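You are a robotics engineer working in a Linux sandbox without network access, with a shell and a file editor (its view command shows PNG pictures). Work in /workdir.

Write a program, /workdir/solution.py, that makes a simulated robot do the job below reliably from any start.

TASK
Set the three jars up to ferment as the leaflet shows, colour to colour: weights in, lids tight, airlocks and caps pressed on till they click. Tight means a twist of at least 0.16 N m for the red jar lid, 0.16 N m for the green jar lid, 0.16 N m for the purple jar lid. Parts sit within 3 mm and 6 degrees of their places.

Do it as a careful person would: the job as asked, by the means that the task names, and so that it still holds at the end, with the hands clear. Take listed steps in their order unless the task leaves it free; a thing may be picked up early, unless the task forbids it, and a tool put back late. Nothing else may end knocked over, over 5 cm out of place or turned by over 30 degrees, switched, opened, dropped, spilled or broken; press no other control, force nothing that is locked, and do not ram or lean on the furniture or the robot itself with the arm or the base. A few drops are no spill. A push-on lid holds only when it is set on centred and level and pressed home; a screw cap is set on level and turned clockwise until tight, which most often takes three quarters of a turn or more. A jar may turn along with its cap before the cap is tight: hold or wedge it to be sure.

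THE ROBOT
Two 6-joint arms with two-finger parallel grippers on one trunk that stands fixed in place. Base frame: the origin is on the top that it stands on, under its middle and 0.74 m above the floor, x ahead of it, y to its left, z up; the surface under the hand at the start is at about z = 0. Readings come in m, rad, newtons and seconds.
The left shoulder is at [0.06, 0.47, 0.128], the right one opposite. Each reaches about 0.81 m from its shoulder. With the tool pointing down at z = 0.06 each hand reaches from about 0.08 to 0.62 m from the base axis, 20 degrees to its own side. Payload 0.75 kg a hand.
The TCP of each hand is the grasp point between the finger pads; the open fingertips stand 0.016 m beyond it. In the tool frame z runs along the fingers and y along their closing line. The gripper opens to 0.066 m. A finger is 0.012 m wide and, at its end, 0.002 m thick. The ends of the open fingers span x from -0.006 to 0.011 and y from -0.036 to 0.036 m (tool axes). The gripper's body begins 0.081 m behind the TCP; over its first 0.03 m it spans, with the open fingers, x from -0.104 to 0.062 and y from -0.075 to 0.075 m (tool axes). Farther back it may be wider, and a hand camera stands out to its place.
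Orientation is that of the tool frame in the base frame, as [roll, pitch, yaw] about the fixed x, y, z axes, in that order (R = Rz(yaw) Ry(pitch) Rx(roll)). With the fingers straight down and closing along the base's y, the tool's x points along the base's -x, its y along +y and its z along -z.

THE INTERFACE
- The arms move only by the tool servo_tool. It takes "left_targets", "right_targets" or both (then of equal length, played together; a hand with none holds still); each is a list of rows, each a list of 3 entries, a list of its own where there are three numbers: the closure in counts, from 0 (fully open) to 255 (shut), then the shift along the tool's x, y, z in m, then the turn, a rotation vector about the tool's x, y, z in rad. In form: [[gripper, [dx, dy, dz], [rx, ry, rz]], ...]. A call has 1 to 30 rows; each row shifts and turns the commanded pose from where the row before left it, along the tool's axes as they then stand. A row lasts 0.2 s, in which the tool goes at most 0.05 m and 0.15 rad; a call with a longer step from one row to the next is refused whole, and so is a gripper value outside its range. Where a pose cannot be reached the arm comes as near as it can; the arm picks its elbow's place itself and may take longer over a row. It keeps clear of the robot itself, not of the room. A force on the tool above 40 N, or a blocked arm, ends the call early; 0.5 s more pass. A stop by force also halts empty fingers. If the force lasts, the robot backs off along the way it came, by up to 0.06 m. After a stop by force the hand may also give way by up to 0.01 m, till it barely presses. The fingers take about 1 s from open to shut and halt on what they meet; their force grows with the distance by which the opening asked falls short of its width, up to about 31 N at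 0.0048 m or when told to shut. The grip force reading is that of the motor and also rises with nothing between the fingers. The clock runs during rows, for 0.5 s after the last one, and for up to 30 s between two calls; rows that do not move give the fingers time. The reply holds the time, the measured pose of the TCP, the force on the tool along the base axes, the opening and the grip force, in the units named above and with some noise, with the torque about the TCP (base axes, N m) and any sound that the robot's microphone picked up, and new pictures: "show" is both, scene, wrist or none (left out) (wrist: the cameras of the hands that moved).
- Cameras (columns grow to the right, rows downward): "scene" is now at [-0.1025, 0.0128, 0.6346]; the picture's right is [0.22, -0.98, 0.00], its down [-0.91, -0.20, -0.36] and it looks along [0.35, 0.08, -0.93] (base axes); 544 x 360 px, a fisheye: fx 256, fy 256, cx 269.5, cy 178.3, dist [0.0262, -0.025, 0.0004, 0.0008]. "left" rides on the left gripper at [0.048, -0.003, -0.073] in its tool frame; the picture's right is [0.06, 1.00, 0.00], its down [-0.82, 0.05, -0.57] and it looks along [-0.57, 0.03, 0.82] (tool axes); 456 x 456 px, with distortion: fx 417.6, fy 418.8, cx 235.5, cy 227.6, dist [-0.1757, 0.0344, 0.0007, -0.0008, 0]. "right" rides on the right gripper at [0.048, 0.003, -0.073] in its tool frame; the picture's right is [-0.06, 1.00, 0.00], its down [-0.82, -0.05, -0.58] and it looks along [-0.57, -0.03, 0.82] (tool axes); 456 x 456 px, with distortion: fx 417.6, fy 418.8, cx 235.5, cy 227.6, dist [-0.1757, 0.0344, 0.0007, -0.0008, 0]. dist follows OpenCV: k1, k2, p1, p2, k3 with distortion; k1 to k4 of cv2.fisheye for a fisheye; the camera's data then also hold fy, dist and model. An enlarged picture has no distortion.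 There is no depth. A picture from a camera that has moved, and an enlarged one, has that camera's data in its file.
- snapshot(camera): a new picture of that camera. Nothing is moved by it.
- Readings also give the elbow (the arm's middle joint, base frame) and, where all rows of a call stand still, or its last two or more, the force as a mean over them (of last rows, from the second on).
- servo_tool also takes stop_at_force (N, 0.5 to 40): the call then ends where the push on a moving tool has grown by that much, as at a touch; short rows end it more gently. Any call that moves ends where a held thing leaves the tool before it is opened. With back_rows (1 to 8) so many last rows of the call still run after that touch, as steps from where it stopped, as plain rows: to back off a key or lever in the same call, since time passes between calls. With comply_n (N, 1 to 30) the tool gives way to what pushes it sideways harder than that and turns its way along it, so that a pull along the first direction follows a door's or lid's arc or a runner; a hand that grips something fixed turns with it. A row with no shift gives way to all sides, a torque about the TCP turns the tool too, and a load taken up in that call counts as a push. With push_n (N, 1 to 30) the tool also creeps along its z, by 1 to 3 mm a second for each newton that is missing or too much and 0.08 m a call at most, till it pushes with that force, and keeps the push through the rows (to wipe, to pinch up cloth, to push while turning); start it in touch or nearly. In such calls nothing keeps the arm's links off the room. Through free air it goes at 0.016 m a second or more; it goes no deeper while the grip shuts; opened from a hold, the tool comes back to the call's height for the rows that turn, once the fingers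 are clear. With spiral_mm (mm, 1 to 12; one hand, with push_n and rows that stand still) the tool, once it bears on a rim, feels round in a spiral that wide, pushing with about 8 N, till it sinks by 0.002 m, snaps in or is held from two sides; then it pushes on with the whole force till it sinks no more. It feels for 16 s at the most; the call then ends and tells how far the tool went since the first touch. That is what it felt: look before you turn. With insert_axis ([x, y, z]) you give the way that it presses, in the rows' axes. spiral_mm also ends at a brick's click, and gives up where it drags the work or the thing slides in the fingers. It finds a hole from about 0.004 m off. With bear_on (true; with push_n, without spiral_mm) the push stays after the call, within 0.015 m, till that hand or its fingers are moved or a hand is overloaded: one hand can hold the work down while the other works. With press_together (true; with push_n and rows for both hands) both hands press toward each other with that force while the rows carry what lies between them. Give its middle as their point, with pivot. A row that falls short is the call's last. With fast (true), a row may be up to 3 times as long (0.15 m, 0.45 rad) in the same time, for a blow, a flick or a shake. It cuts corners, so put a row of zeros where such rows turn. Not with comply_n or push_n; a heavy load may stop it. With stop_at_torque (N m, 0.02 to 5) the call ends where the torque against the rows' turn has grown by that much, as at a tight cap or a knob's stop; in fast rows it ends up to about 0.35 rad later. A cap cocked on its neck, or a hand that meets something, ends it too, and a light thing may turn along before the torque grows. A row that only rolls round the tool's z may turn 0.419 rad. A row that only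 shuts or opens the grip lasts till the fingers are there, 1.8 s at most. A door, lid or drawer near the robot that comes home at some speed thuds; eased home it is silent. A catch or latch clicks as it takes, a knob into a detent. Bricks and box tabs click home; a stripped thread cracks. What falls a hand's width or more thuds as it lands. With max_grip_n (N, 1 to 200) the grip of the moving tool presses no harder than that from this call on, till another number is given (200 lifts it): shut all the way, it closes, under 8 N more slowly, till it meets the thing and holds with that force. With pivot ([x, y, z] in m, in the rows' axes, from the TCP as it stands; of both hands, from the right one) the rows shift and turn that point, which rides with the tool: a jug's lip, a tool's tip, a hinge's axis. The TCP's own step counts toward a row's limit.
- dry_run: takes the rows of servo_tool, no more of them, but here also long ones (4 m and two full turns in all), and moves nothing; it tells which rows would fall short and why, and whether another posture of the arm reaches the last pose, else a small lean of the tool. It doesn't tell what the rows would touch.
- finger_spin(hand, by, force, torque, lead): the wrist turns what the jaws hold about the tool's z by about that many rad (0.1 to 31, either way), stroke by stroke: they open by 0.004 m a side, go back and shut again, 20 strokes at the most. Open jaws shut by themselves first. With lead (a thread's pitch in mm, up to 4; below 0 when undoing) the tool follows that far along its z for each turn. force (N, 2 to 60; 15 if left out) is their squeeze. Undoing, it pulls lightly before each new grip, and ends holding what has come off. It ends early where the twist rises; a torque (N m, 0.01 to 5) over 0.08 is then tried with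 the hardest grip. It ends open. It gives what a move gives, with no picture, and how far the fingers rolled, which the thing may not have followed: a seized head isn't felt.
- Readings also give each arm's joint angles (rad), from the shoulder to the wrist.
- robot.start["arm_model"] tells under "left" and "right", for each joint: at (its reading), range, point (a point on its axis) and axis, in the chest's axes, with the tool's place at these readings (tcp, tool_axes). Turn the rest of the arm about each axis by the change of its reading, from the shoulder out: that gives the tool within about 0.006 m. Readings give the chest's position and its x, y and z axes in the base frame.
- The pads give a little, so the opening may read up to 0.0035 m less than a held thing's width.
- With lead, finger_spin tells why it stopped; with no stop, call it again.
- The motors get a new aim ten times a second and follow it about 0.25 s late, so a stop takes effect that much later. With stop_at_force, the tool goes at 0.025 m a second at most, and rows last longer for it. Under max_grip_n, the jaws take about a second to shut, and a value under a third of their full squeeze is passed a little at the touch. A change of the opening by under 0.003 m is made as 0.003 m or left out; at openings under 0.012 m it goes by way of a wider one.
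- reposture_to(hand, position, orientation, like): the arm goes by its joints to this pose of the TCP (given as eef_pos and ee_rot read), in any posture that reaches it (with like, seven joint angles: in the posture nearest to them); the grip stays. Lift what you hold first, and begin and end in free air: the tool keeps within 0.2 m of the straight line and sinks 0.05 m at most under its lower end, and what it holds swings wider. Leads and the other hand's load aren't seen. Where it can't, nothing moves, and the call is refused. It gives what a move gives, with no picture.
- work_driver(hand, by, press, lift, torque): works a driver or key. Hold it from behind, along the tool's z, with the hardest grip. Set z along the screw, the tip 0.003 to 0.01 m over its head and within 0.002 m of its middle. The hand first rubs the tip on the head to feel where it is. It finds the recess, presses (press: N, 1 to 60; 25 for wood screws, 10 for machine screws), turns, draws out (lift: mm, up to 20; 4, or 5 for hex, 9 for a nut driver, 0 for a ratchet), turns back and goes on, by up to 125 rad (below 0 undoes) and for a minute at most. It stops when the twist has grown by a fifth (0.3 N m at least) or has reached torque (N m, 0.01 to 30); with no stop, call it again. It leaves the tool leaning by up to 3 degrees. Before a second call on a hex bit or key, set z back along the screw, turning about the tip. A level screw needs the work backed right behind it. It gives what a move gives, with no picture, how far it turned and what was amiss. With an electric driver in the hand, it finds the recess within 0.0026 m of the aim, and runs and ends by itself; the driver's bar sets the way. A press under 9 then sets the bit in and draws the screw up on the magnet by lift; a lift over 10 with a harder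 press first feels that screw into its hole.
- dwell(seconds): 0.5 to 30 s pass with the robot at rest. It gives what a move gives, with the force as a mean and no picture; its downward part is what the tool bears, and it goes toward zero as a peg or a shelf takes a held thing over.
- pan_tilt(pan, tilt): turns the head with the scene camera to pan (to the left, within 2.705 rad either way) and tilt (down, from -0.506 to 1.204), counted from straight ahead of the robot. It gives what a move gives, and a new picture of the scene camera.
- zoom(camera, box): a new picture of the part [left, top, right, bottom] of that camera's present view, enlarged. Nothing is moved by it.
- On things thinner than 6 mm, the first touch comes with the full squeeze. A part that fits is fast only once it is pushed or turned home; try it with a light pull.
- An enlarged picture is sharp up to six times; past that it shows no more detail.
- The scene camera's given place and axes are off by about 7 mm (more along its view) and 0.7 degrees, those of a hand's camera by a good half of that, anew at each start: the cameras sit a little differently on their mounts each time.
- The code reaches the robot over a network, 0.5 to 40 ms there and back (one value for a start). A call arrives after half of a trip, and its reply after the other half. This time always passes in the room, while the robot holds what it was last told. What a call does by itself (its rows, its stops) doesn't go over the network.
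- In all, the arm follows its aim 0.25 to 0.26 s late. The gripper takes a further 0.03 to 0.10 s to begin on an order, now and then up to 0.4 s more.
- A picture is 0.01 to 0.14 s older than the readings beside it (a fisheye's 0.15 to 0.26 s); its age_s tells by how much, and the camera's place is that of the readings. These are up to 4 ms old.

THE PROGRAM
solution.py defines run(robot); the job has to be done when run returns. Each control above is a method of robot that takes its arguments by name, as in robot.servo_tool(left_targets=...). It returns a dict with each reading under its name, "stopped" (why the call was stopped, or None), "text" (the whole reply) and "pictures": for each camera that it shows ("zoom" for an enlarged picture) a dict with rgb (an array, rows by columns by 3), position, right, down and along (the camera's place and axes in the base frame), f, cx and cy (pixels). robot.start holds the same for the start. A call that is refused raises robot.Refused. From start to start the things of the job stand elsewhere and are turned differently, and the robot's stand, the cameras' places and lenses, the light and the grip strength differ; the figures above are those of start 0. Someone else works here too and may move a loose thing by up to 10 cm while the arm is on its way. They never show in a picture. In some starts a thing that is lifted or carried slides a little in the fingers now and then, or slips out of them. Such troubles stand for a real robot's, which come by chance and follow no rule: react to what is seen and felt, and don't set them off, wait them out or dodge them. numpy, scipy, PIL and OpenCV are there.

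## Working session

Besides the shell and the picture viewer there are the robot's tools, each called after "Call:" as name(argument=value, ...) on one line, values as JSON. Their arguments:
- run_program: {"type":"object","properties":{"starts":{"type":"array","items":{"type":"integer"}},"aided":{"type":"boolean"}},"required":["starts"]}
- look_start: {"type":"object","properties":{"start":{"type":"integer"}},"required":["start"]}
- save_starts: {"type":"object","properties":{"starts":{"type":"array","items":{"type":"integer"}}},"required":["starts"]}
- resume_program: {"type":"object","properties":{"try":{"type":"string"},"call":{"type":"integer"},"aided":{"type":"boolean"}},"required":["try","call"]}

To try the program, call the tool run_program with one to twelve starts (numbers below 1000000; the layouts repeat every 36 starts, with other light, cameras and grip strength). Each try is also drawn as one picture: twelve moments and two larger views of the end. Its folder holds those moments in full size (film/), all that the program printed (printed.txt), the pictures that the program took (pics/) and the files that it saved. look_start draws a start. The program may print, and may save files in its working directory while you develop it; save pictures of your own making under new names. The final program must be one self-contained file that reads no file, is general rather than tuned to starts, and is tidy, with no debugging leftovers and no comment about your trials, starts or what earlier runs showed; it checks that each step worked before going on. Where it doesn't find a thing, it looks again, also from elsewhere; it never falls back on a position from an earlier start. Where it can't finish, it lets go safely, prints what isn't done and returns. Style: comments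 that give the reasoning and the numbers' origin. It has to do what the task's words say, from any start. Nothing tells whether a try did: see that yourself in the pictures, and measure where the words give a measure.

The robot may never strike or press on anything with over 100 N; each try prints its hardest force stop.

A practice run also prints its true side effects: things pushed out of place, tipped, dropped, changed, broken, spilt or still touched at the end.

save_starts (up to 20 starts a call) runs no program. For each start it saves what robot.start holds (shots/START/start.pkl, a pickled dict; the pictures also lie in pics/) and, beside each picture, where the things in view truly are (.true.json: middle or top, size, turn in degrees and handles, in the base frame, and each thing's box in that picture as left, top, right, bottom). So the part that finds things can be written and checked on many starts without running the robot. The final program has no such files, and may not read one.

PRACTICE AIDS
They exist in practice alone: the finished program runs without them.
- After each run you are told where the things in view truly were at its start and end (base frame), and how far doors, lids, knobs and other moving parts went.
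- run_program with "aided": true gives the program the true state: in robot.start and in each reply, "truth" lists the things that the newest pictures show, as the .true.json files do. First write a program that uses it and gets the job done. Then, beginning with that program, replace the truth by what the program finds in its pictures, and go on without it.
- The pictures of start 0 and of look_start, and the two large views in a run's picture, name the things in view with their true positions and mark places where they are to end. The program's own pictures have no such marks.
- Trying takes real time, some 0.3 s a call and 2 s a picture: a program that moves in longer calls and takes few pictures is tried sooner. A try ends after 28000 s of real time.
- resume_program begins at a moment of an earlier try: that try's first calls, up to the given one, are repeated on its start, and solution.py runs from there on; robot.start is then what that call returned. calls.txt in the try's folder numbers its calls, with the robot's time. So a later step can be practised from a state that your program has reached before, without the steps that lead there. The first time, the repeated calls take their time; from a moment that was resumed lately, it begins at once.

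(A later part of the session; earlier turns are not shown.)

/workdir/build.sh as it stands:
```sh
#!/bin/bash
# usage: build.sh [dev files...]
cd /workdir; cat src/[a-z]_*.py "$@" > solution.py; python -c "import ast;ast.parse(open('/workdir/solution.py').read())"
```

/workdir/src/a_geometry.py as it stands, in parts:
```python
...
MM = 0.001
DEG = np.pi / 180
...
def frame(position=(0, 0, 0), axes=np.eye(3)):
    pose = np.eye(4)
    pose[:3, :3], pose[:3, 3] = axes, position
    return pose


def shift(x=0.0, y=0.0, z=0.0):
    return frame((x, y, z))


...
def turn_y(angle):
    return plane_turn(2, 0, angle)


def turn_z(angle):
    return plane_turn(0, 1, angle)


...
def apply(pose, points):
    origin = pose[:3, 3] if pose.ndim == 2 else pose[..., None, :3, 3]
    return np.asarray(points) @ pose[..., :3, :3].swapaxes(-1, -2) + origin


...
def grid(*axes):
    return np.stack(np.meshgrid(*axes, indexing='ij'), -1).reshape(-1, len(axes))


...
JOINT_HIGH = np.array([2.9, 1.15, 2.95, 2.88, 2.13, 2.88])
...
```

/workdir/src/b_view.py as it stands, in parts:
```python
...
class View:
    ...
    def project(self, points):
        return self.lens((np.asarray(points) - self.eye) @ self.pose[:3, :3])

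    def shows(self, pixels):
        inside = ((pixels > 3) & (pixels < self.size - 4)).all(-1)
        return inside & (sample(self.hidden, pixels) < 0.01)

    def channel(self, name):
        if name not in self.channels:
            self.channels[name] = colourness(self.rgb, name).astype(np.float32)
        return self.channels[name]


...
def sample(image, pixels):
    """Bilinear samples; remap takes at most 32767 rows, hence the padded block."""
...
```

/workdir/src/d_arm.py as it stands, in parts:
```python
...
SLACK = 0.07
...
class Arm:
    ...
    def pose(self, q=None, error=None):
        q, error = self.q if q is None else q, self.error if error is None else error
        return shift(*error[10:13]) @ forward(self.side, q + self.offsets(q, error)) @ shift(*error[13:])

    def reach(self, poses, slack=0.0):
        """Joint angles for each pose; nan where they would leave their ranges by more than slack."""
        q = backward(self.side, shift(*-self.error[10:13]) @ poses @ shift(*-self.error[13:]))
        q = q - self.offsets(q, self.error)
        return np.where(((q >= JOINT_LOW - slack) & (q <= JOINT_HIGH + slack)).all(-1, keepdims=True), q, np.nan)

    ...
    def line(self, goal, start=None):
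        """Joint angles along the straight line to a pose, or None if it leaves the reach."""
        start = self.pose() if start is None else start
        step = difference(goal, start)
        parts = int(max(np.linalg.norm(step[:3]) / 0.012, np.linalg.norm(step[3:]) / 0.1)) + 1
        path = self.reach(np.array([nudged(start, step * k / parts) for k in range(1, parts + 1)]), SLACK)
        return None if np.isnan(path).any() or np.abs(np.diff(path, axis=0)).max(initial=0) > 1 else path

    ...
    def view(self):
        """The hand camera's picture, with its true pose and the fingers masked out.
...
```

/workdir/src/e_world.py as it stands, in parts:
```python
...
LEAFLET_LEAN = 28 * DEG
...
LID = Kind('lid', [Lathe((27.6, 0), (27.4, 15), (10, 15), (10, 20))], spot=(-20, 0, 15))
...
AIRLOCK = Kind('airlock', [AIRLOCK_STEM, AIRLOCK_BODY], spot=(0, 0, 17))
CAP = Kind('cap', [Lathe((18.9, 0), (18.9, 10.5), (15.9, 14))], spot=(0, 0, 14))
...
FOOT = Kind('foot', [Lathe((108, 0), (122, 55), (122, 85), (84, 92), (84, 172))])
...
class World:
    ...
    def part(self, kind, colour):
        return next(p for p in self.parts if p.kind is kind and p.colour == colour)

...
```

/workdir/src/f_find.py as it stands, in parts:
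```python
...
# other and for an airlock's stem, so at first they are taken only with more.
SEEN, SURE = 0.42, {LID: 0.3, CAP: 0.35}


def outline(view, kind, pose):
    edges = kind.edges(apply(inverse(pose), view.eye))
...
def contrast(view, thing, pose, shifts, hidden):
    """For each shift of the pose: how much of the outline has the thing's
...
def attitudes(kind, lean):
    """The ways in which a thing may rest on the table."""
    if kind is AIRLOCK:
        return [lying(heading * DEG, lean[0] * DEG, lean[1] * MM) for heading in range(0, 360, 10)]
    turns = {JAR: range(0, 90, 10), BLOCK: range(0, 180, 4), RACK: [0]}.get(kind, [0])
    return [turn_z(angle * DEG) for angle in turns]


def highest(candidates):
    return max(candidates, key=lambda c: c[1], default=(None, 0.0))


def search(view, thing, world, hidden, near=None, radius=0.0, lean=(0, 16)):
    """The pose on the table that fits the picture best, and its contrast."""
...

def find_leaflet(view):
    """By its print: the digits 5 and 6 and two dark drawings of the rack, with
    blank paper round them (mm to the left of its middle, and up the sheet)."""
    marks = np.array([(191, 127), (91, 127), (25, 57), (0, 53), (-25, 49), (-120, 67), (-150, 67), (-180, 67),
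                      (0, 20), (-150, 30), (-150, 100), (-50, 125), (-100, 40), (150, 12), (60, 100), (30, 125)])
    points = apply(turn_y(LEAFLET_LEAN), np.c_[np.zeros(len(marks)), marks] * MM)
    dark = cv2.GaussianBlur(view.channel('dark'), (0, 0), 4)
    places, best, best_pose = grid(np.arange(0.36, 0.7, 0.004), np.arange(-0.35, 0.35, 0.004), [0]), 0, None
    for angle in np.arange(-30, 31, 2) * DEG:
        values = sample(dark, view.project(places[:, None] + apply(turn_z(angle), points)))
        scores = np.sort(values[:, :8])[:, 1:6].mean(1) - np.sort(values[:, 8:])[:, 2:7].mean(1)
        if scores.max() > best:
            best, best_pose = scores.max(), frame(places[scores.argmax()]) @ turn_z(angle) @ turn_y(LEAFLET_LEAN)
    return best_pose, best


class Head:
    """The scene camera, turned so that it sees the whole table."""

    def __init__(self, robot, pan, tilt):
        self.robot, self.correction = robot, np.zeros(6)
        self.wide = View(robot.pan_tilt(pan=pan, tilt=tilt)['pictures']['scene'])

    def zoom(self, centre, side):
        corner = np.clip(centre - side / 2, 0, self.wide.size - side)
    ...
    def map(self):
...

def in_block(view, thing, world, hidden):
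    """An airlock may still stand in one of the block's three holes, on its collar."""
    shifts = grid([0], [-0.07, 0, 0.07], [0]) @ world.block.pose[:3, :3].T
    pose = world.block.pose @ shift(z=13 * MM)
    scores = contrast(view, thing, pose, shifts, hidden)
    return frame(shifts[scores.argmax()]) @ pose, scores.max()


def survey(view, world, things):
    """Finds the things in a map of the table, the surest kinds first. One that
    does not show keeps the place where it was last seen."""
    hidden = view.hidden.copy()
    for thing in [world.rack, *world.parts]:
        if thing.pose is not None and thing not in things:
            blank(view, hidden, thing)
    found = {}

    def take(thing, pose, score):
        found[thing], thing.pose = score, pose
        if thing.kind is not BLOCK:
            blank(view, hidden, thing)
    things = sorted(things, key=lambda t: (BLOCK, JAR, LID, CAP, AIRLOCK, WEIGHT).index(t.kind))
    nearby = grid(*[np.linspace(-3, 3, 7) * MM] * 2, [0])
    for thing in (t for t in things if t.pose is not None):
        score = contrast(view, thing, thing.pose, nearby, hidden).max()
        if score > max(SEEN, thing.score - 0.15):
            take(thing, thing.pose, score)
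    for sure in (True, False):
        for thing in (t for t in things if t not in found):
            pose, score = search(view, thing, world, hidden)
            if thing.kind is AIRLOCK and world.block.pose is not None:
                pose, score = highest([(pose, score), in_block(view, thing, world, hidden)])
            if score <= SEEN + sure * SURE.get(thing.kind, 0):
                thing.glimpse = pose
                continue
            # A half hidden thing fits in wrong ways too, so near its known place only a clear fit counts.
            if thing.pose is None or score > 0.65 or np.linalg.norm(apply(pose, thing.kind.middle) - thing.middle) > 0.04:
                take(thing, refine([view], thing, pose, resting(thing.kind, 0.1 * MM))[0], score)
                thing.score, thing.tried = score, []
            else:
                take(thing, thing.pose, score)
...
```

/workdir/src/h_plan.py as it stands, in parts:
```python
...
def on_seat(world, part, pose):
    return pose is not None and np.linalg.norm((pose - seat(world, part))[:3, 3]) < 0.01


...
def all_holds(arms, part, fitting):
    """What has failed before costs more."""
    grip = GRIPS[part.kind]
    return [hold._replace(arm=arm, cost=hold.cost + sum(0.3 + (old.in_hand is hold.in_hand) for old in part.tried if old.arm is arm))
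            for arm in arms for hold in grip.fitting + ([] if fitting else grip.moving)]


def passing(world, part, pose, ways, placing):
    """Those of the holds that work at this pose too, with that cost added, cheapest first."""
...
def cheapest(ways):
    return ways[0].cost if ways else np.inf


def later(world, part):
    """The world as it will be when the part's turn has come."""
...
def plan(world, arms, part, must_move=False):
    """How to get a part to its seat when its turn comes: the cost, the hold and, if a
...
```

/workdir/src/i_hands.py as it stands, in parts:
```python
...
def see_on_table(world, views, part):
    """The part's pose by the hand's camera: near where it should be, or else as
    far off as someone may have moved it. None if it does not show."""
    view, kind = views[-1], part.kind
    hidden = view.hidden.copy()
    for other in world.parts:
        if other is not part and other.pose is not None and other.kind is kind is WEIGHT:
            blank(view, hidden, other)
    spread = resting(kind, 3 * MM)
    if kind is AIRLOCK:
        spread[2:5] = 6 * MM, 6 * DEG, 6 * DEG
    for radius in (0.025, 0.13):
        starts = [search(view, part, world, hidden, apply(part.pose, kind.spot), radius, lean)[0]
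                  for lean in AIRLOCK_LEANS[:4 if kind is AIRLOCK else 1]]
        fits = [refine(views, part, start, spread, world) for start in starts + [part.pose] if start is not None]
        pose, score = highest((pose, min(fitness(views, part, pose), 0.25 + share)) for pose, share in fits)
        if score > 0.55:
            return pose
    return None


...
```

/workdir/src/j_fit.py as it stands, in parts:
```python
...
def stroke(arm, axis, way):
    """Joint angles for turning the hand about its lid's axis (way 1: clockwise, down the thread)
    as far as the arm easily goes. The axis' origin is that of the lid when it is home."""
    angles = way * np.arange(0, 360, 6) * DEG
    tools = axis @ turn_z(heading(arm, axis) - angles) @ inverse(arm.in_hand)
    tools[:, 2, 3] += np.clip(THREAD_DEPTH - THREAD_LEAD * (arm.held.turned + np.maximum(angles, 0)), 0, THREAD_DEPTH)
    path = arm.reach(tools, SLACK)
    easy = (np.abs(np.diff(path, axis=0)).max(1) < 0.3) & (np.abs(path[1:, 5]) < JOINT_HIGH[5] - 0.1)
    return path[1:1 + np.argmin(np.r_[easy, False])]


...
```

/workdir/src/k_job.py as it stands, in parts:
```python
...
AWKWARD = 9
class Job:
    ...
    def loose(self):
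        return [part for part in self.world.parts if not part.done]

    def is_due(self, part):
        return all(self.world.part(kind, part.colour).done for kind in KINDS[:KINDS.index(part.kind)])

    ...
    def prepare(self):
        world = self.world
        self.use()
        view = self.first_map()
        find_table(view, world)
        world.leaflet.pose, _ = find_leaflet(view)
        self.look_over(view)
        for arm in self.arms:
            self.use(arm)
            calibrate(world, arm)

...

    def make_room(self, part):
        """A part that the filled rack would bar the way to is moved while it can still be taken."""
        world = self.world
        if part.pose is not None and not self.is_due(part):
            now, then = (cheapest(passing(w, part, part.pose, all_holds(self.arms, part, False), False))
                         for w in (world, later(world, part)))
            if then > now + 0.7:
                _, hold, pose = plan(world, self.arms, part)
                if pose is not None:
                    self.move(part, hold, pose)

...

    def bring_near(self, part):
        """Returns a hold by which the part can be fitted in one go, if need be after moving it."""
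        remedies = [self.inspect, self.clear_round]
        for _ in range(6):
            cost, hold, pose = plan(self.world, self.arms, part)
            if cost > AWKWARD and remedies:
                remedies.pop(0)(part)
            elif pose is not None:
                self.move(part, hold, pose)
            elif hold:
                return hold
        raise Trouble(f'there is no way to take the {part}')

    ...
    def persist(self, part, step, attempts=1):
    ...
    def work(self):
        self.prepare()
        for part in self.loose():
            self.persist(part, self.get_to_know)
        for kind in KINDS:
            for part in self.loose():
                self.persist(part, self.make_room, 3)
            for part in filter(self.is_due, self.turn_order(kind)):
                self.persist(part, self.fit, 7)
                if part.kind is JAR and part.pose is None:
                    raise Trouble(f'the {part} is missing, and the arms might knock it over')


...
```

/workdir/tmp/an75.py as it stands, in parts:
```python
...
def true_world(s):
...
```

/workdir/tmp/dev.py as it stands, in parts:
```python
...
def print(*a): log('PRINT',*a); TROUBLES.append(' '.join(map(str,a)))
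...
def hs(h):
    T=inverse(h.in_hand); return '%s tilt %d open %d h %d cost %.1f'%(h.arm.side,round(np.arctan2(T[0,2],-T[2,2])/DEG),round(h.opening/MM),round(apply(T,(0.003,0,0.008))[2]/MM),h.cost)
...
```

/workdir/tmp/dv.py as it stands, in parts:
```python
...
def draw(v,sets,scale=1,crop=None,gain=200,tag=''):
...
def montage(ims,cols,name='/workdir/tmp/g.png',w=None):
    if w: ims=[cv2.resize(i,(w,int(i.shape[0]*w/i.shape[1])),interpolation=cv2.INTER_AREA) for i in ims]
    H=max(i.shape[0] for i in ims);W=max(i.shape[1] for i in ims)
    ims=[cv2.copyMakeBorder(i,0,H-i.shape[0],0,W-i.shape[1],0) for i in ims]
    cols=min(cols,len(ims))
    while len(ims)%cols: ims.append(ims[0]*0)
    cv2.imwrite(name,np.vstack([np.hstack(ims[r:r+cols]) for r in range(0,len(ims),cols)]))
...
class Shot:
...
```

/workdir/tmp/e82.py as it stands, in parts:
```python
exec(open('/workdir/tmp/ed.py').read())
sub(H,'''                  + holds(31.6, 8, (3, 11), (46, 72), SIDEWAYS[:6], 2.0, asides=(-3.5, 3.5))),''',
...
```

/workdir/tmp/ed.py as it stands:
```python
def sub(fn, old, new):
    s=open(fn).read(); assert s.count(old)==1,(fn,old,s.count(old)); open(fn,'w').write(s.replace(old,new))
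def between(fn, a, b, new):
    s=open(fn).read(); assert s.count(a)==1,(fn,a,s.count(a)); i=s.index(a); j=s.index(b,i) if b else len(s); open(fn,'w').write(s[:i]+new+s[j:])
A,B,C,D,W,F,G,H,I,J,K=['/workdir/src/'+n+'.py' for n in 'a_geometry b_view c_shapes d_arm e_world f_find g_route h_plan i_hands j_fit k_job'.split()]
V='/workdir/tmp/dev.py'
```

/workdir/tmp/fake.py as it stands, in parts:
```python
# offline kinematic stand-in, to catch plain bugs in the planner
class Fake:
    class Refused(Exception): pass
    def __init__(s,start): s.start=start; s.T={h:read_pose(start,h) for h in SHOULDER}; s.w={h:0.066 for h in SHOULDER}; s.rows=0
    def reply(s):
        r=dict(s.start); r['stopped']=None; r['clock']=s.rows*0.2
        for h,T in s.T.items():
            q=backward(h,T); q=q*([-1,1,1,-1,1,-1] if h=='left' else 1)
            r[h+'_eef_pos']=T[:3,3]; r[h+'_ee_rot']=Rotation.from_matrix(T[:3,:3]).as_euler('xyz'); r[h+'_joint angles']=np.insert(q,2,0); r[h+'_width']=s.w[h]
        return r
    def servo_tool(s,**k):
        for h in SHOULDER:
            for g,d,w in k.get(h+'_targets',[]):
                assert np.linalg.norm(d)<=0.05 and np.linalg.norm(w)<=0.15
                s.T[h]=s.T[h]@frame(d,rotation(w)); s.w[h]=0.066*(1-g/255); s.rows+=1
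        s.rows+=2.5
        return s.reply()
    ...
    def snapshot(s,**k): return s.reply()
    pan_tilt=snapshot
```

View /workdir/tmp/g.png

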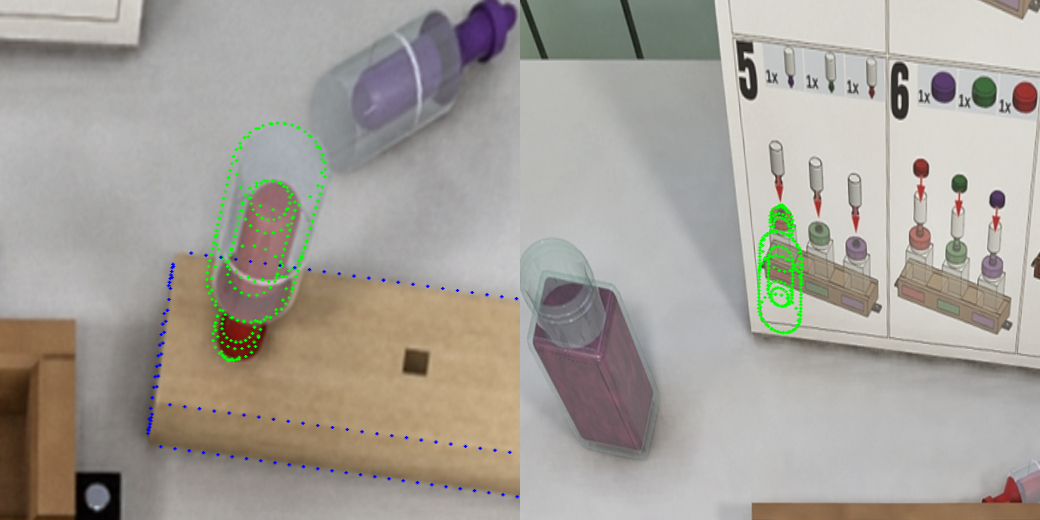

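```bash
cd /workdir && cat > tmp/an79.py <<'E'
exec(open('/workdir/tmp/dv.py').read())
ims=[];seen=set()
for f in sorted(glob.glob('/workdir/runs/03[025]_*/s000.pkl'))[::-1]:
    S=int(re.search(r'start(\d+)',f)[1])
    if S in seen: continue
    seen.add(S); s=Shot(f); v=s.view; pose,sc=find_leaflet(v)
    pts=apply(pose,np.vstack([np.c_[np.zeros(40),np.linspace(-212,212,40),np.zeros(40)],*[np.c_[np.zeros(20),np.full(20,y),np.linspace(0,300,20)] for y in (-212,212)]])*MM)
    im=draw(v,[],0.3,(400,0,1500,560),tag='%d %.2f'%(S,sc))
    for p in (v.project(pts)-[400,0])*0.3: cv2.circle(im,tuple(p.astype(int)),1,(0,0,255),-1)
    ims.append(im)
montage(ims,4)
E
python tmp/an79.py
```

```text
(no output)
```

View /workdir/tmp/g.png

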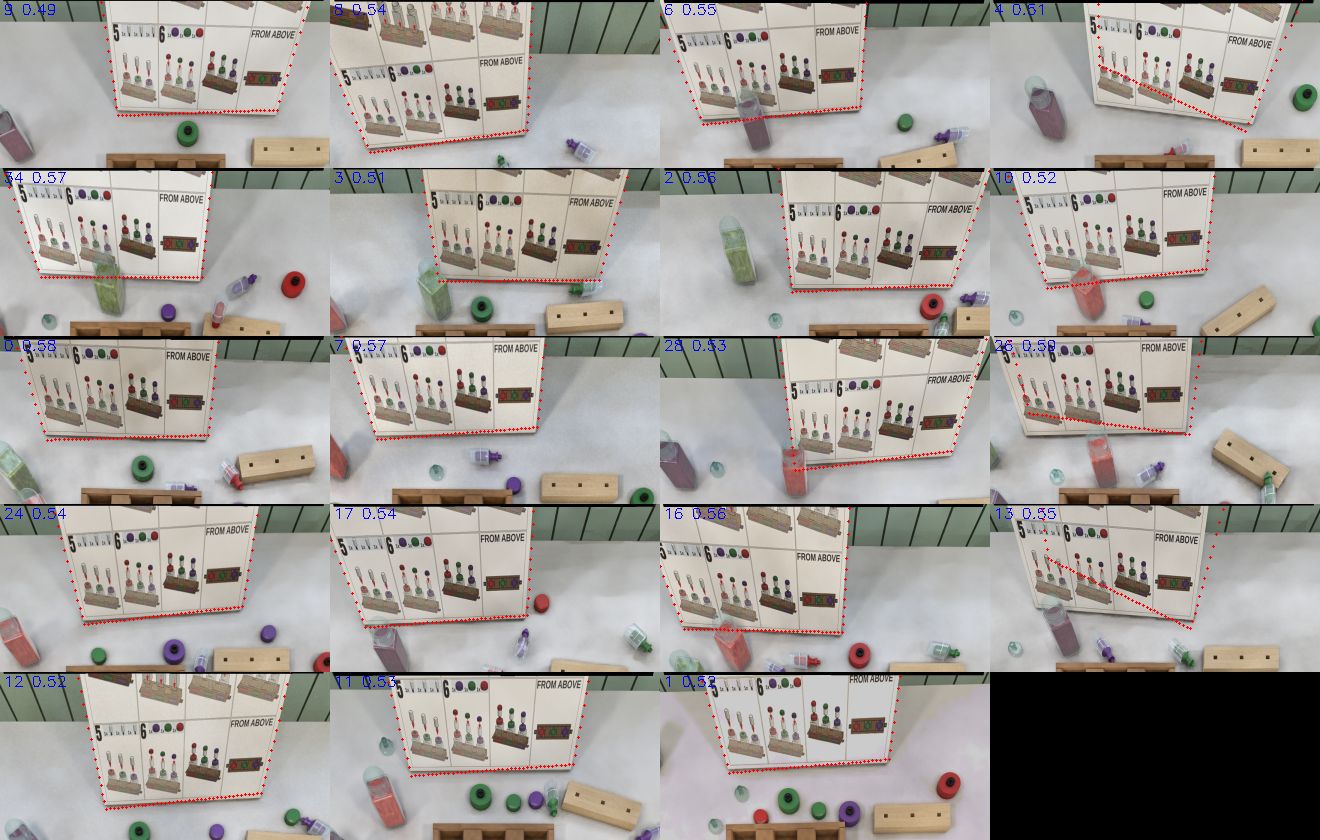

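```bash
cd /workdir && cat > tmp/an80.py <<'E'
exec(open('/workdir/tmp/dv.py').read())
seen=set(); acc=[]
ys,zs=np.arange(230,-230,-1.),np.arange(170,-20,-1.)
for f in sorted(glob.glob('/workdir/runs/03[025]_*/s000.pkl'))[::-1]:
    S=int(re.search(r'start(\d+)',f)[1])
    if S in seen or S in (4,26,13): continue
    seen.add(S); s=Shot(f); v=s.view; pose,sc=find_leaflet(v)
    g=grid([0],ys,zs).reshape(len(ys),len(zs),3).transpose(1,0,2)*MM
    px=v.project(apply(pose,g.reshape(-1,3))).reshape(len(zs),len(ys),2); im=sample(v.rgb,px); im[~v.shows(px)]=np.nan; acc.append(im)
    print(S,pose[:2,3],round(np.arctan2(pose[1,1],-pose[0,1])/DEG-90),end='; ')
m=np.nanmedian(acc,0); np.save('/workdir/tmp/leaf.npy',m)
im=cv2.resize(np.clip(m*200,0,255).astype(np.uint8)[...,::-1],None,fx=3,fy=3)
for y in range(-220,230,20): cv2.putText(im,str(y),(int((230-y)*3)-10,560),0,0.35,(0,0,255)); cv2.line(im,(int((230-y)*3),0),(int((230-y)*3),550),(255,200,200))
for z in range(0,170,20): cv2.putText(im,str(z),(0,int((170-z)*3)),0,0.35,(0,0,255)); cv2.line(im,(20,int((170-z)*3)),(1380,int((170-z)*3)),(255,200,200))
cv2.imwrite('/workdir/tmp/g.png',im)
E
python tmp/an80.py
```

```text
9 [ 0.53 -0.09] -2; 8 [0.46 0.13] -8; 6 [0.53 0.12] -6; 34 [0.53 0.12] 0; 3 [ 0.53 -0.06] 0; 2 [ 0.51 -0.12] -2; 10 [0.54 0.09] -6; 0 [0.56 0.09] -2; 7 [0.56 0.1 ] -4; 28 [ 0.51 -0.14] -8; 24 [0.54 0.01] -6; 17 [0.5  0.13] -4; 16 [0.5  0.17] 2; 12 [ 0.5  -0.05] -6; 11 [0.55 0.01] -4; 1 [0.57 0.05] -4; 
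```

View /workdir/tmp/g.png

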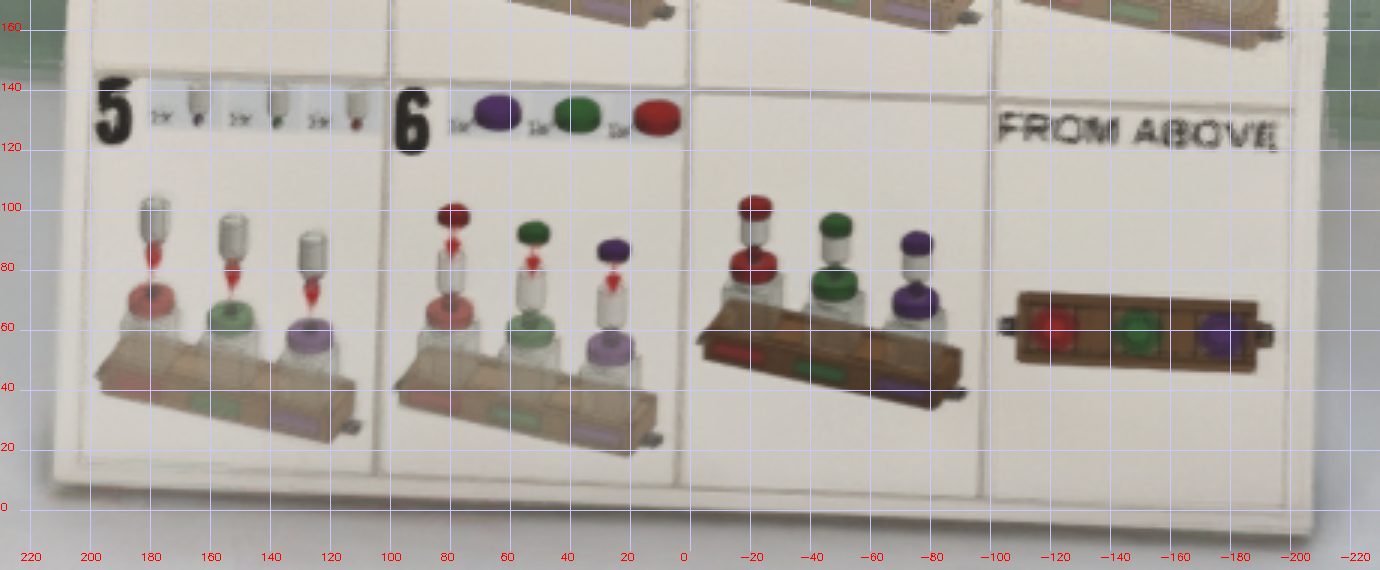

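```bash
cd /workdir && cat > tmp/e83.py <<'E'
exec(open('/workdir/tmp/ed.py').read())
between(F,'def find_leaflet(','class Head','''def find_leaflet(view):
    """By its print. The marks are in mm, to the left of its middle and up the sheet: the digits, caps,
    lids and racks of its lower pictures, and as many points of blank paper between them."""
    inked = [(192, 127), (93, 127), (64, 130), (37, 130), (11, 130), (180, 39), (130, 30), (80, 39), (30, 30),
             (-20, 58), (-48, 53), (-76, 48), (-21, 82), (-48, 77), (-75, 72), (-122, 65), (-150, 65), (-178, 65)]
    paper = [(-150, 35), (-150, 100), (-120, 95), (-185, 95), (-180, 35), (-115, 35), (-50, 122), (-20, 125), (-80, 120),
             (-25, 28), (-65, 20), (180, 15), (80, 15), (105, 85), (5, 82), (-97, 88), (150, 110), (45, 110)]
    points = apply(turn_y(LEAFLET_LEAN), np.pad(inked + paper, ((0, 0), (1, 0))) * MM)
    dark = cv2.GaussianBlur(np.minimum(view.channel('dark'), 0.4), (0, 0), 4)
    places, signs = grid(np.arange(0.36, 0.7, 0.005), np.arange(-0.35, 0.35, 0.005), [0]), np.repeat([1, -1], len(inked))

    def best(turn):
        scores = sample(dark, view.project(places[:, None] + apply(turn, points))) @ signs
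        return frame(places[scores.argmax()]) @ turn @ turn_y(LEAFLET_LEAN), scores.max()
    return highest(map(best, turn_z(np.arange(-30, 31, 1.5) * DEG)))[0]


''')
sub(K,"world.leaflet.pose, _ = find_leaflet(view)","world.leaflet.pose = find_leaflet(view)")
E
python tmp/e83.py; sed -i 's/pose,sc=find_leaflet(v)/t0=time.time(); pose=find_leaflet(v); sc=time.time()-t0/' tmp/an79.py; python tmp/an79.py
```

```text
(no output)
```

View /workdir/tmp/g.png

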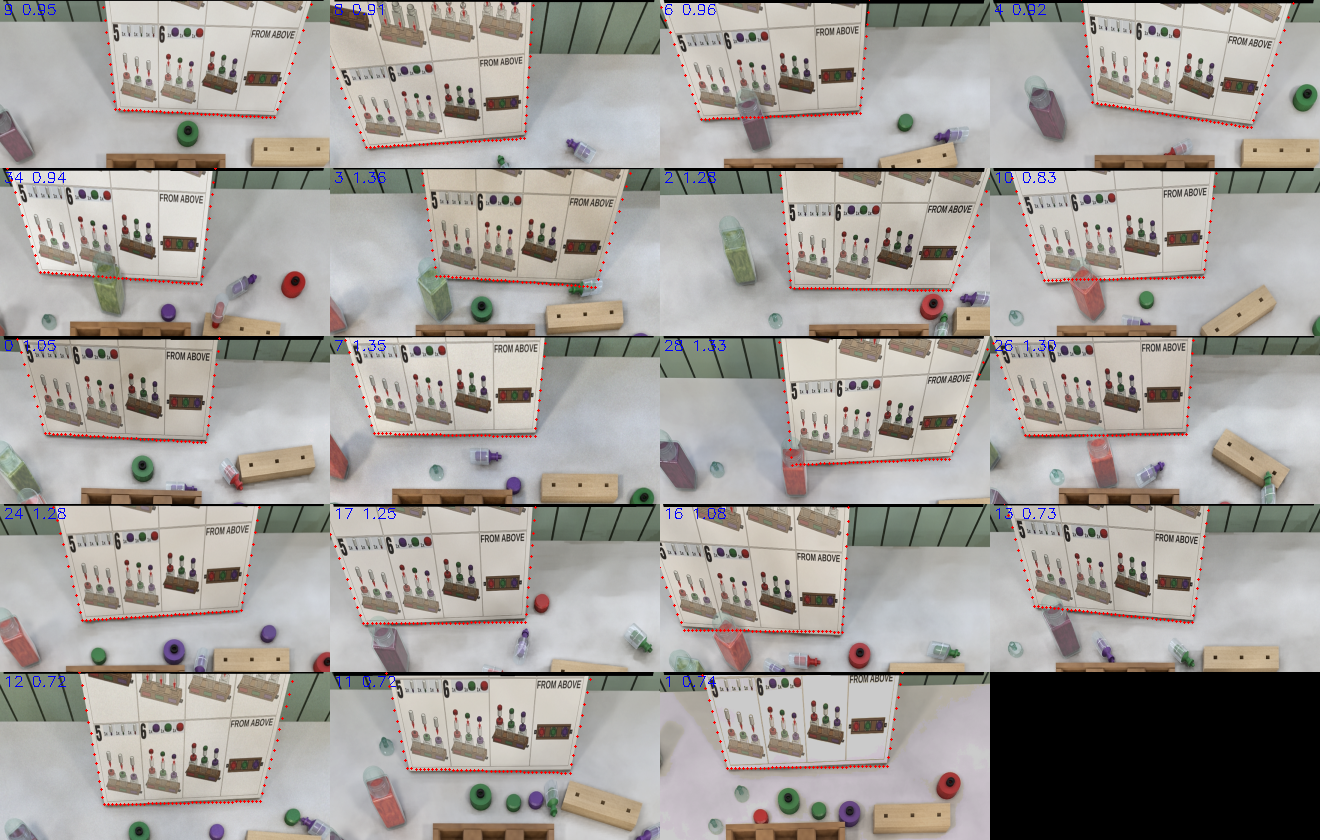

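```bash
cd /workdir && cat > tmp/e84.py <<'E'
exec(open('/workdir/tmp/ed.py').read())
between(F,'def in_block(','def survey','''def in_block(view, thing, world, hidden):
    """An airlock may still stand in one of the block's three holes, on its collar."""
    shifts = (grid([0], [-0.07, 0, 0.07], [0])[:, None] + NEARBY).reshape(-1, 3) @ world.block.pose[:3, :3].T
    pose = world.block.pose @ shift(z=13 * MM)
    scores = contrast(view, thing, pose, shifts, hidden)
    return frame(shifts[scores.argmax()]) @ pose, scores.max()


''')
sub(F,'''    nearby = grid(*[np.linspace(-3, 3, 7) * MM] * 2, [0])
''','')
sub(F,"thing.pose, nearby, hidden)","thing.pose, NEARBY, hidden)")
sub(F,'''SEEN, SURE = 0.42, {LID: 0.3, CAP: 0.35}
''','''SEEN, SURE = 0.42, {LID: 0.3, CAP: 0.35}
# The shifts by which a known place may be off in the head's pictures.
NEARBY = grid(*[np.linspace(-3, 3, 7) * MM] * 2, [0])
''')
sub(F,'''                pose, score = highest([(pose, score), in_block(view, thing, world, hidden)])
''','''                # A standing airlock looks much like a lying one, but seldom by chance just over a hole.
                standing = in_block(view, thing, world, hidden)
                pose, score = standing if standing[1] > max(score - 0.1, SEEN) else (pose, score)
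''')
sub(I,'''    if kind is AIRLOCK:
        spread[2:5] = 6 * MM, 6 * DEG, 6 * DEG
''','''    known = [part.pose]
    if kind is AIRLOCK:
        spread[2:5] = 6 * MM, 6 * DEG, 6 * DEG
        known += [] if world.block.pose is None else [in_block(view, part, world, hidden)[0]]
''')
sub(I,"for start in starts + [part.pose] if start is not None]","for start in starts + known if start is not None]")
between(K,'    def make_room(','    def bring_near','''    def effort(self, world, part):
        return cheapest(passing(world, part, part.pose, all_holds(self.arms, part, False), False))

    def make_room(self, part):
        """A part that the filled rack would bar the way to is moved while it can still be taken."""
        if part.pose is not None and not self.is_due(part):
            if self.effort(later(self.world, part), part) > min(self.effort(self.world, part) + 0.7, AWKWARD):
                self.bring_near(part)

    def clear_round(self, part):
        """Moves away the loose part that is most in the way, or else the nearest."""
        world, choices = self.world, []
        for other in self.loose():
            if other is not part and other.pose is not None and not on_seat(world, other, other.pose):
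                distance = np.linalg.norm(other.middle - part.middle)
                if distance < 0.12 + other.kind.extent:
                    pose, other.pose = other.pose, None
                    choices.append((min(self.effort(world, part), 2 * AWKWARD) + distance, other))
                    other.pose = pose
        for _, other in sorted(choices, key=lambda choice: choice[0]):
            _, hold, pose = plan(world, self.arms, other, must_move=True)
            if hold:
                return self.move(other, hold, pose)

''')
sub(K,"self.persist(part, self.get_to_know)","self.persist(part, self.get_to_know, 2)")
E
python tmp/e84.py; sed -n '/def bring_near/,/def fit/p' src/k_job.py; cat > tmp/an81.py <<'E'
import sys; sys.path.insert(0,"/workdir/tmp"); from an75 import *
w=true_world(10); job=Job(Fake(start)); job.world=w; p=w.part(AIRLOCK,'purple')
def move(part,hold,pose): print('move',part,hs(hold),round(hold.cost,1),apply(pose,part.kind.middle)); part.pose=pose; part.detours+=1
job.move=move; job.inspect=lambda p: print('inspect',p)
t=time.time(); job.make_room(p); print(time.time()-t)
s=Shot('035_34',0); w=s.world; w.leaflet.pose=find_leaflet(s.view)
for t in w.parts: t.pose=None
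survey(s.view,w,[w.block,*w.parts]); print([(str(p),p.middle,round(p.score,2)) for p in w.parts if p.kind is AIRLOCK])
E
python tmp/an81.py
```

```text
    def bring_near(self, part):
        """Returns a hold by which the part can be fitted in one go, if need be after moving it."""
        remedies = [self.inspect, self.clear_round]
        for _ in range(6):
            cost, hold, pose = plan(self.world, self.arms, part)
            if cost > AWKWARD and remedies:
                remedies.pop(0)(part)
            elif pose is not None:
                self.move(part, hold, pose)
            elif hold:
                return hold
        raise Trouble(f'there is no way to take the {part}')

    def fit(self, part):
inspect purple airlock
move red jar l0/66 0.3 [0.34 0.36 0.06]
move purple airlock l-75/40 7.8 [0.24 0.02 0.02]
8.056795358657837
[('red airlock', array([ 0.39, -0.12,  0.05]), np.float64(0.84)), ('green airlock', array([ 0.2 , -0.25,  0.02]), np.float64(1.0)), ('purple airlock', array([ 0.5 , -0.2 ,  0.02]), np.float64(0.91))]
```

```bash
cd /workdir && cat > tmp/e85.py <<'E'
exec(open('/workdir/tmp/ed.py').read())
between(K,'    def clear_round(','    def bring_near','''    def clear_round(self, part):
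        """Moves away the loose part that is most in the way; if no single one frees the way, the nearest."""
        world, choices, effort = self.world, [], self.effort(self.world, part)
        for other in self.loose():
            if other is not part and other.pose is not None and not on_seat(world, other, other.pose):
                distance = np.linalg.norm(other.middle - part.middle)
                if distance < 0.12 + other.kind.extent:
                    pose, other.pose = other.pose, None
                    choices.append((min(self.effort(world, part), 2 * AWKWARD) + distance, other))
                    other.pose = pose
        for without, other in sorted(choices, key=lambda choice: choice[0]):
            if without < effort - 1:
                _, hold, pose = plan(world, self.arms, other, must_move=True)
                if hold:
                    return self.move(other, hold, pose)

''')
E
python tmp/e85.py; ./build.sh tmp/dev.py; (python tmp/smoke.py 24 > tmp/o1.txt 2>&1 & python tmp/smoke.py 34 > tmp/o2.txt 2>&1; wait); cat tmp/o1.txt tmp/o2.txt; grep -h -E "PRINT|detour" $(tail -qn1 tmp/o1.txt tmp/o2.txt)
```

```text
calls 562 pics 563 cpu 109 MB 377 troubles 1 | All three jars are set up. | rJ[ 96 159 -10] gJ[-85 494 -10] pJ[-81 370 -10] rW[-13 112 -84] gW[ 96 -73 -84] pW[-76 -60 -84] rL[ -30 -788  -97] gL[ -63 -492  -97] pL[ 183 -389  -97] rA[-279 -457 -134] gA[  -8 -682 -134] pA[ 136 -457 -134] rC[-217 -604 -181] gC[ 179 -417 -181] pC[ 233 -639 -181]
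/tmp/tmphbd80ri1/log.txt
calls 517 pics 518 cpu 101 MB 265 troubles 1 | All three jars are set up. | rJ[ 25 253 -10] gJ[117  49 -10] pJ[  2 577 -10] rW[  45 -142  -84] gW[-45 167 -84] pW[-145 -153  -84] rL[ 138 -780  -97] gL[-203 -228  -97] pL[-190 -651  -97] rA[  23 -573  -96] gA[-260 -385 -134] pA[ 155 -760 -134] rC[-165 -237 -181] gC[-417 -457 -181] pC[  93 -568 -181]
/tmp/tmp9wquqldb/log.txt
[155 248]   detour red lid to [180.   0.  10.]
[254 442] PRINT green lid: the hand has no room to turn the green lid
[284 519]   detour purple lid to [ 300. -160.   10.]
[353 659]   detour green airlock to [200.   0.  16.]
[396 736]   detour red airlock to [160. -20.  16.]
[440 814]   detour purple airlock to [ 280. -140.   16.]
[481 884]   detour red cap to [160. -20.   7.]
[562 1014] PRINT All three jars are set up.
[155 246]   detour red lid to [220.   0.  10.]
[226 398]   detour green lid to [220.   0.  10.]
[271 476] PRINT green lid: the hand has no room to turn the green lid
[381 718]   detour red airlock to [200. -40.  16.]
[517 942] PRINT All three jars are set up.
```

```bash
cd /workdir && grep -v reply /tmp/tmphbd80ri1/log.txt | grep -B16 -A12 "no room" | cut -c1-190
```

```text
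[216 379]    twist 312 -> False turned 534 q2 1.78 off [-0.   0.   0.9] [-0.   0.  80.4] F [-1. -0.  0.] Tz 0.00 w 55.0
[218 386]    twist 228 -> True turned 618 q2 1.78 off [-0.  0. -0.] [-0.   0.  -3.6] F [-1. -0.  0.] Tz 0.40 w 55.0
[219 387]    proof True turned 618 [40, 40] off [-0.  0. -0.] [-0.   0.  -4.4] F [-1. -0.  0.] Tz 0.40 w 55.0
[220 388]    let go red lid off [-0.   0.  -5.5] [ -0.   -0.  -54.4] F [-1. -0.  0.] Tz 0.40 w 55.0
[224 393]   confirm red lid True [0. 0. 0.] [0. 0.] at [335.3 209.3 117. ] (no truth) turned 618 
[224 393] ======== fit green lid  (state 224) cpu 73
[225 396]   pick green lid left tilt 0 open 66 h 11 cost 0.3 cpu 73
[232 409]   hold green lid w=55.0 sc 0.00 chg [0. 0. 0.] [0. 0. 0.] at [188.5 106.2  22. ] true-est [ -0.9  -0.3 -11. ] tilt est 0 true 0 
[234 412]   hold green lid w=55.0 sc 0.00 chg [0. 0. 0.] [0. 0. 0.] at [335.6 104.3 135. ] true-est [-148.     1.5 -124. ] tilt est 0 true 0 
[235 413]   hold green lid w=55.0 sc 0.00 chg [0. 0. 0.] [0. 0. 0.] at [335.6 104.3 135. ] true-est [-148.     1.5 -124. ] tilt est 0 true 0 
[235 413]   lined up [0. 0. 0.]
[236 415]    lower to 2.5 off [-0.   0.   2.5] [-0.  0. -0.] F [-1. -0.  0.] Tz 0.00 w 55.0
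[237 416]   hold green lid w=55.0 sc 0.00 chg [0. 0. 0.] [0. 0. 0.] at [335.6 104.3 119.5] true-est [-148.     1.5 -108.5] tilt est 0 true 0 
[238 421]    twist 150 -> False turned 84 q2 1.40 off [-0.   0.   5.6] [ -0.  -0. -84.] F [-1. -0.  0.] Tz 0.00 w 55.0
[241 427]    twist 66 -> True turned 150 q2 1.41 off [-0.   0.   4.9] [  -0.    0. -150.] F [-1. -0.  0.] Tz 0.00 w 55.0
[253 440]    proof False turned 150 [0, 0, 0, 0, 0, 0, 0, 0, 0, 0, 0, 0, 0] off [-0.   0.   4.9] [  -0.     0.  -159.6] F [-1. -0.  0.] Tz 0.00 w 55.0
[254 442] PRINT green lid: the hand has no room to turn the green lid
[254 442]    let go green lid off [-0.   0.  -5.5] [  0.   -0.  140.4] F [-1. -0.  0.] Tz 0.00 w 55.0
[258 452]   pick green lid left tilt 0 open 66 h 11 cost 1.4 cpu 73
[264 468]    twist 162 -> False turned 234 q2 1.40 off [-0. -0.  4.] [ -0.   0. -84.] F [-1. -0.  0.] Tz 0.00 w 55.0
[266 474]    twist 78 -> False turned 312 q2 1.40 off [-0.  -0.   3.2] [  -0.    0. -162.] F [-1. -0.  0.] Tz 0.00 w 55.0
[272 493]    twist 318 -> False turned 396 q2 1.40 off [-0.  -0.   2.3] [ 0. -0. 72.] F [-1. -0.  0.] Tz 0.00 w 55.0
[274 500]    twist 234 -> False turned 480 q2 1.40 off [-0.  -0.   1.4] [ -0.   0. -12.] F [-1. -0.  0.] Tz 0.00 w 55.0
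[277 507]    twist 150 -> True turned 564 q2 1.41 off [-0.  -0.   0.5] [  0.   0. -96.] F [-1. -0.  0.] Tz 0.00 w 55.0
[278 508]    proof True turned 564 [0, 40] off [-0.  -0.   0.5] [  0.    0.  -96.8] F [-1. -0.  0.] Tz 0.40 w 55.0
[279 509]    let go green lid off [-0. -0. -1.] [  -0.     0.  -146.8] F [-1. -0.  0.] Tz 0.40 w 55.0
[283 514]   confirm green lid True [0. 0. 0.] [0. 0.] at [335.6 104.3 117. ] true-est [-148.     1.5 -106. ] tilt est 0 true 0 turned 564 
[283 514] ======== fit purple lid  (state 283) cpu 74
[284 519]   detour purple lid to [ 300. -160.   10.]
```

```bash
cd /workdir && cat > tmp/e86.py <<'E'
exec(open('/workdir/tmp/ed.py').read())
sub(J,'''    path = arm.reach(tools, SLACK)
    easy = (np.abs(np.diff(path, axis=0)).max(1) < 0.3) & (np.abs(path[1:, 5]) < JOINT_HIGH[5] - 0.1)
    return path[1:1 + np.argmin(np.r_[easy, False])]''','''    path = arm.reach(tools[1:], SLACK)
    easy = (np.abs(np.diff([arm.q, *path], axis=0)).max(1) < 0.3) & (way * path[:, 5] < JOINT_HIGH[5] - 0.1)
    return path[:np.argmin(np.r_[easy, False])]''')
E
python tmp/e86.py; ./build.sh tmp/dev.py; (python tmp/smoke.py 24 > tmp/o1.txt 2>&1 & python tmp/smoke.py 18 > tmp/o2.txt 2>&1; wait); cut -c1-100 tmp/o1.txt tmp/o2.txt; grep -h -E "PRINT" $(tail -qn1 tmp/o1.txt tmp/o2.txt)
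```

```text
calls 557 pics 558 cpu 121 MB 388 troubles 0 | All three jars are set up. | rJ[ 96 159 -10] gJ[-85 4
/tmp/tmpg3chct8d/log.txt
calls 521 pics 522 cpu 93 MB 315 troubles 0 | All three jars are set up. | rJ[-62 255 -10] gJ[ 43 31
/tmp/tmpe5prei59/log.txt
[557 1002] PRINT All three jars are set up.
[521 951] PRINT All three jars are set up.
```

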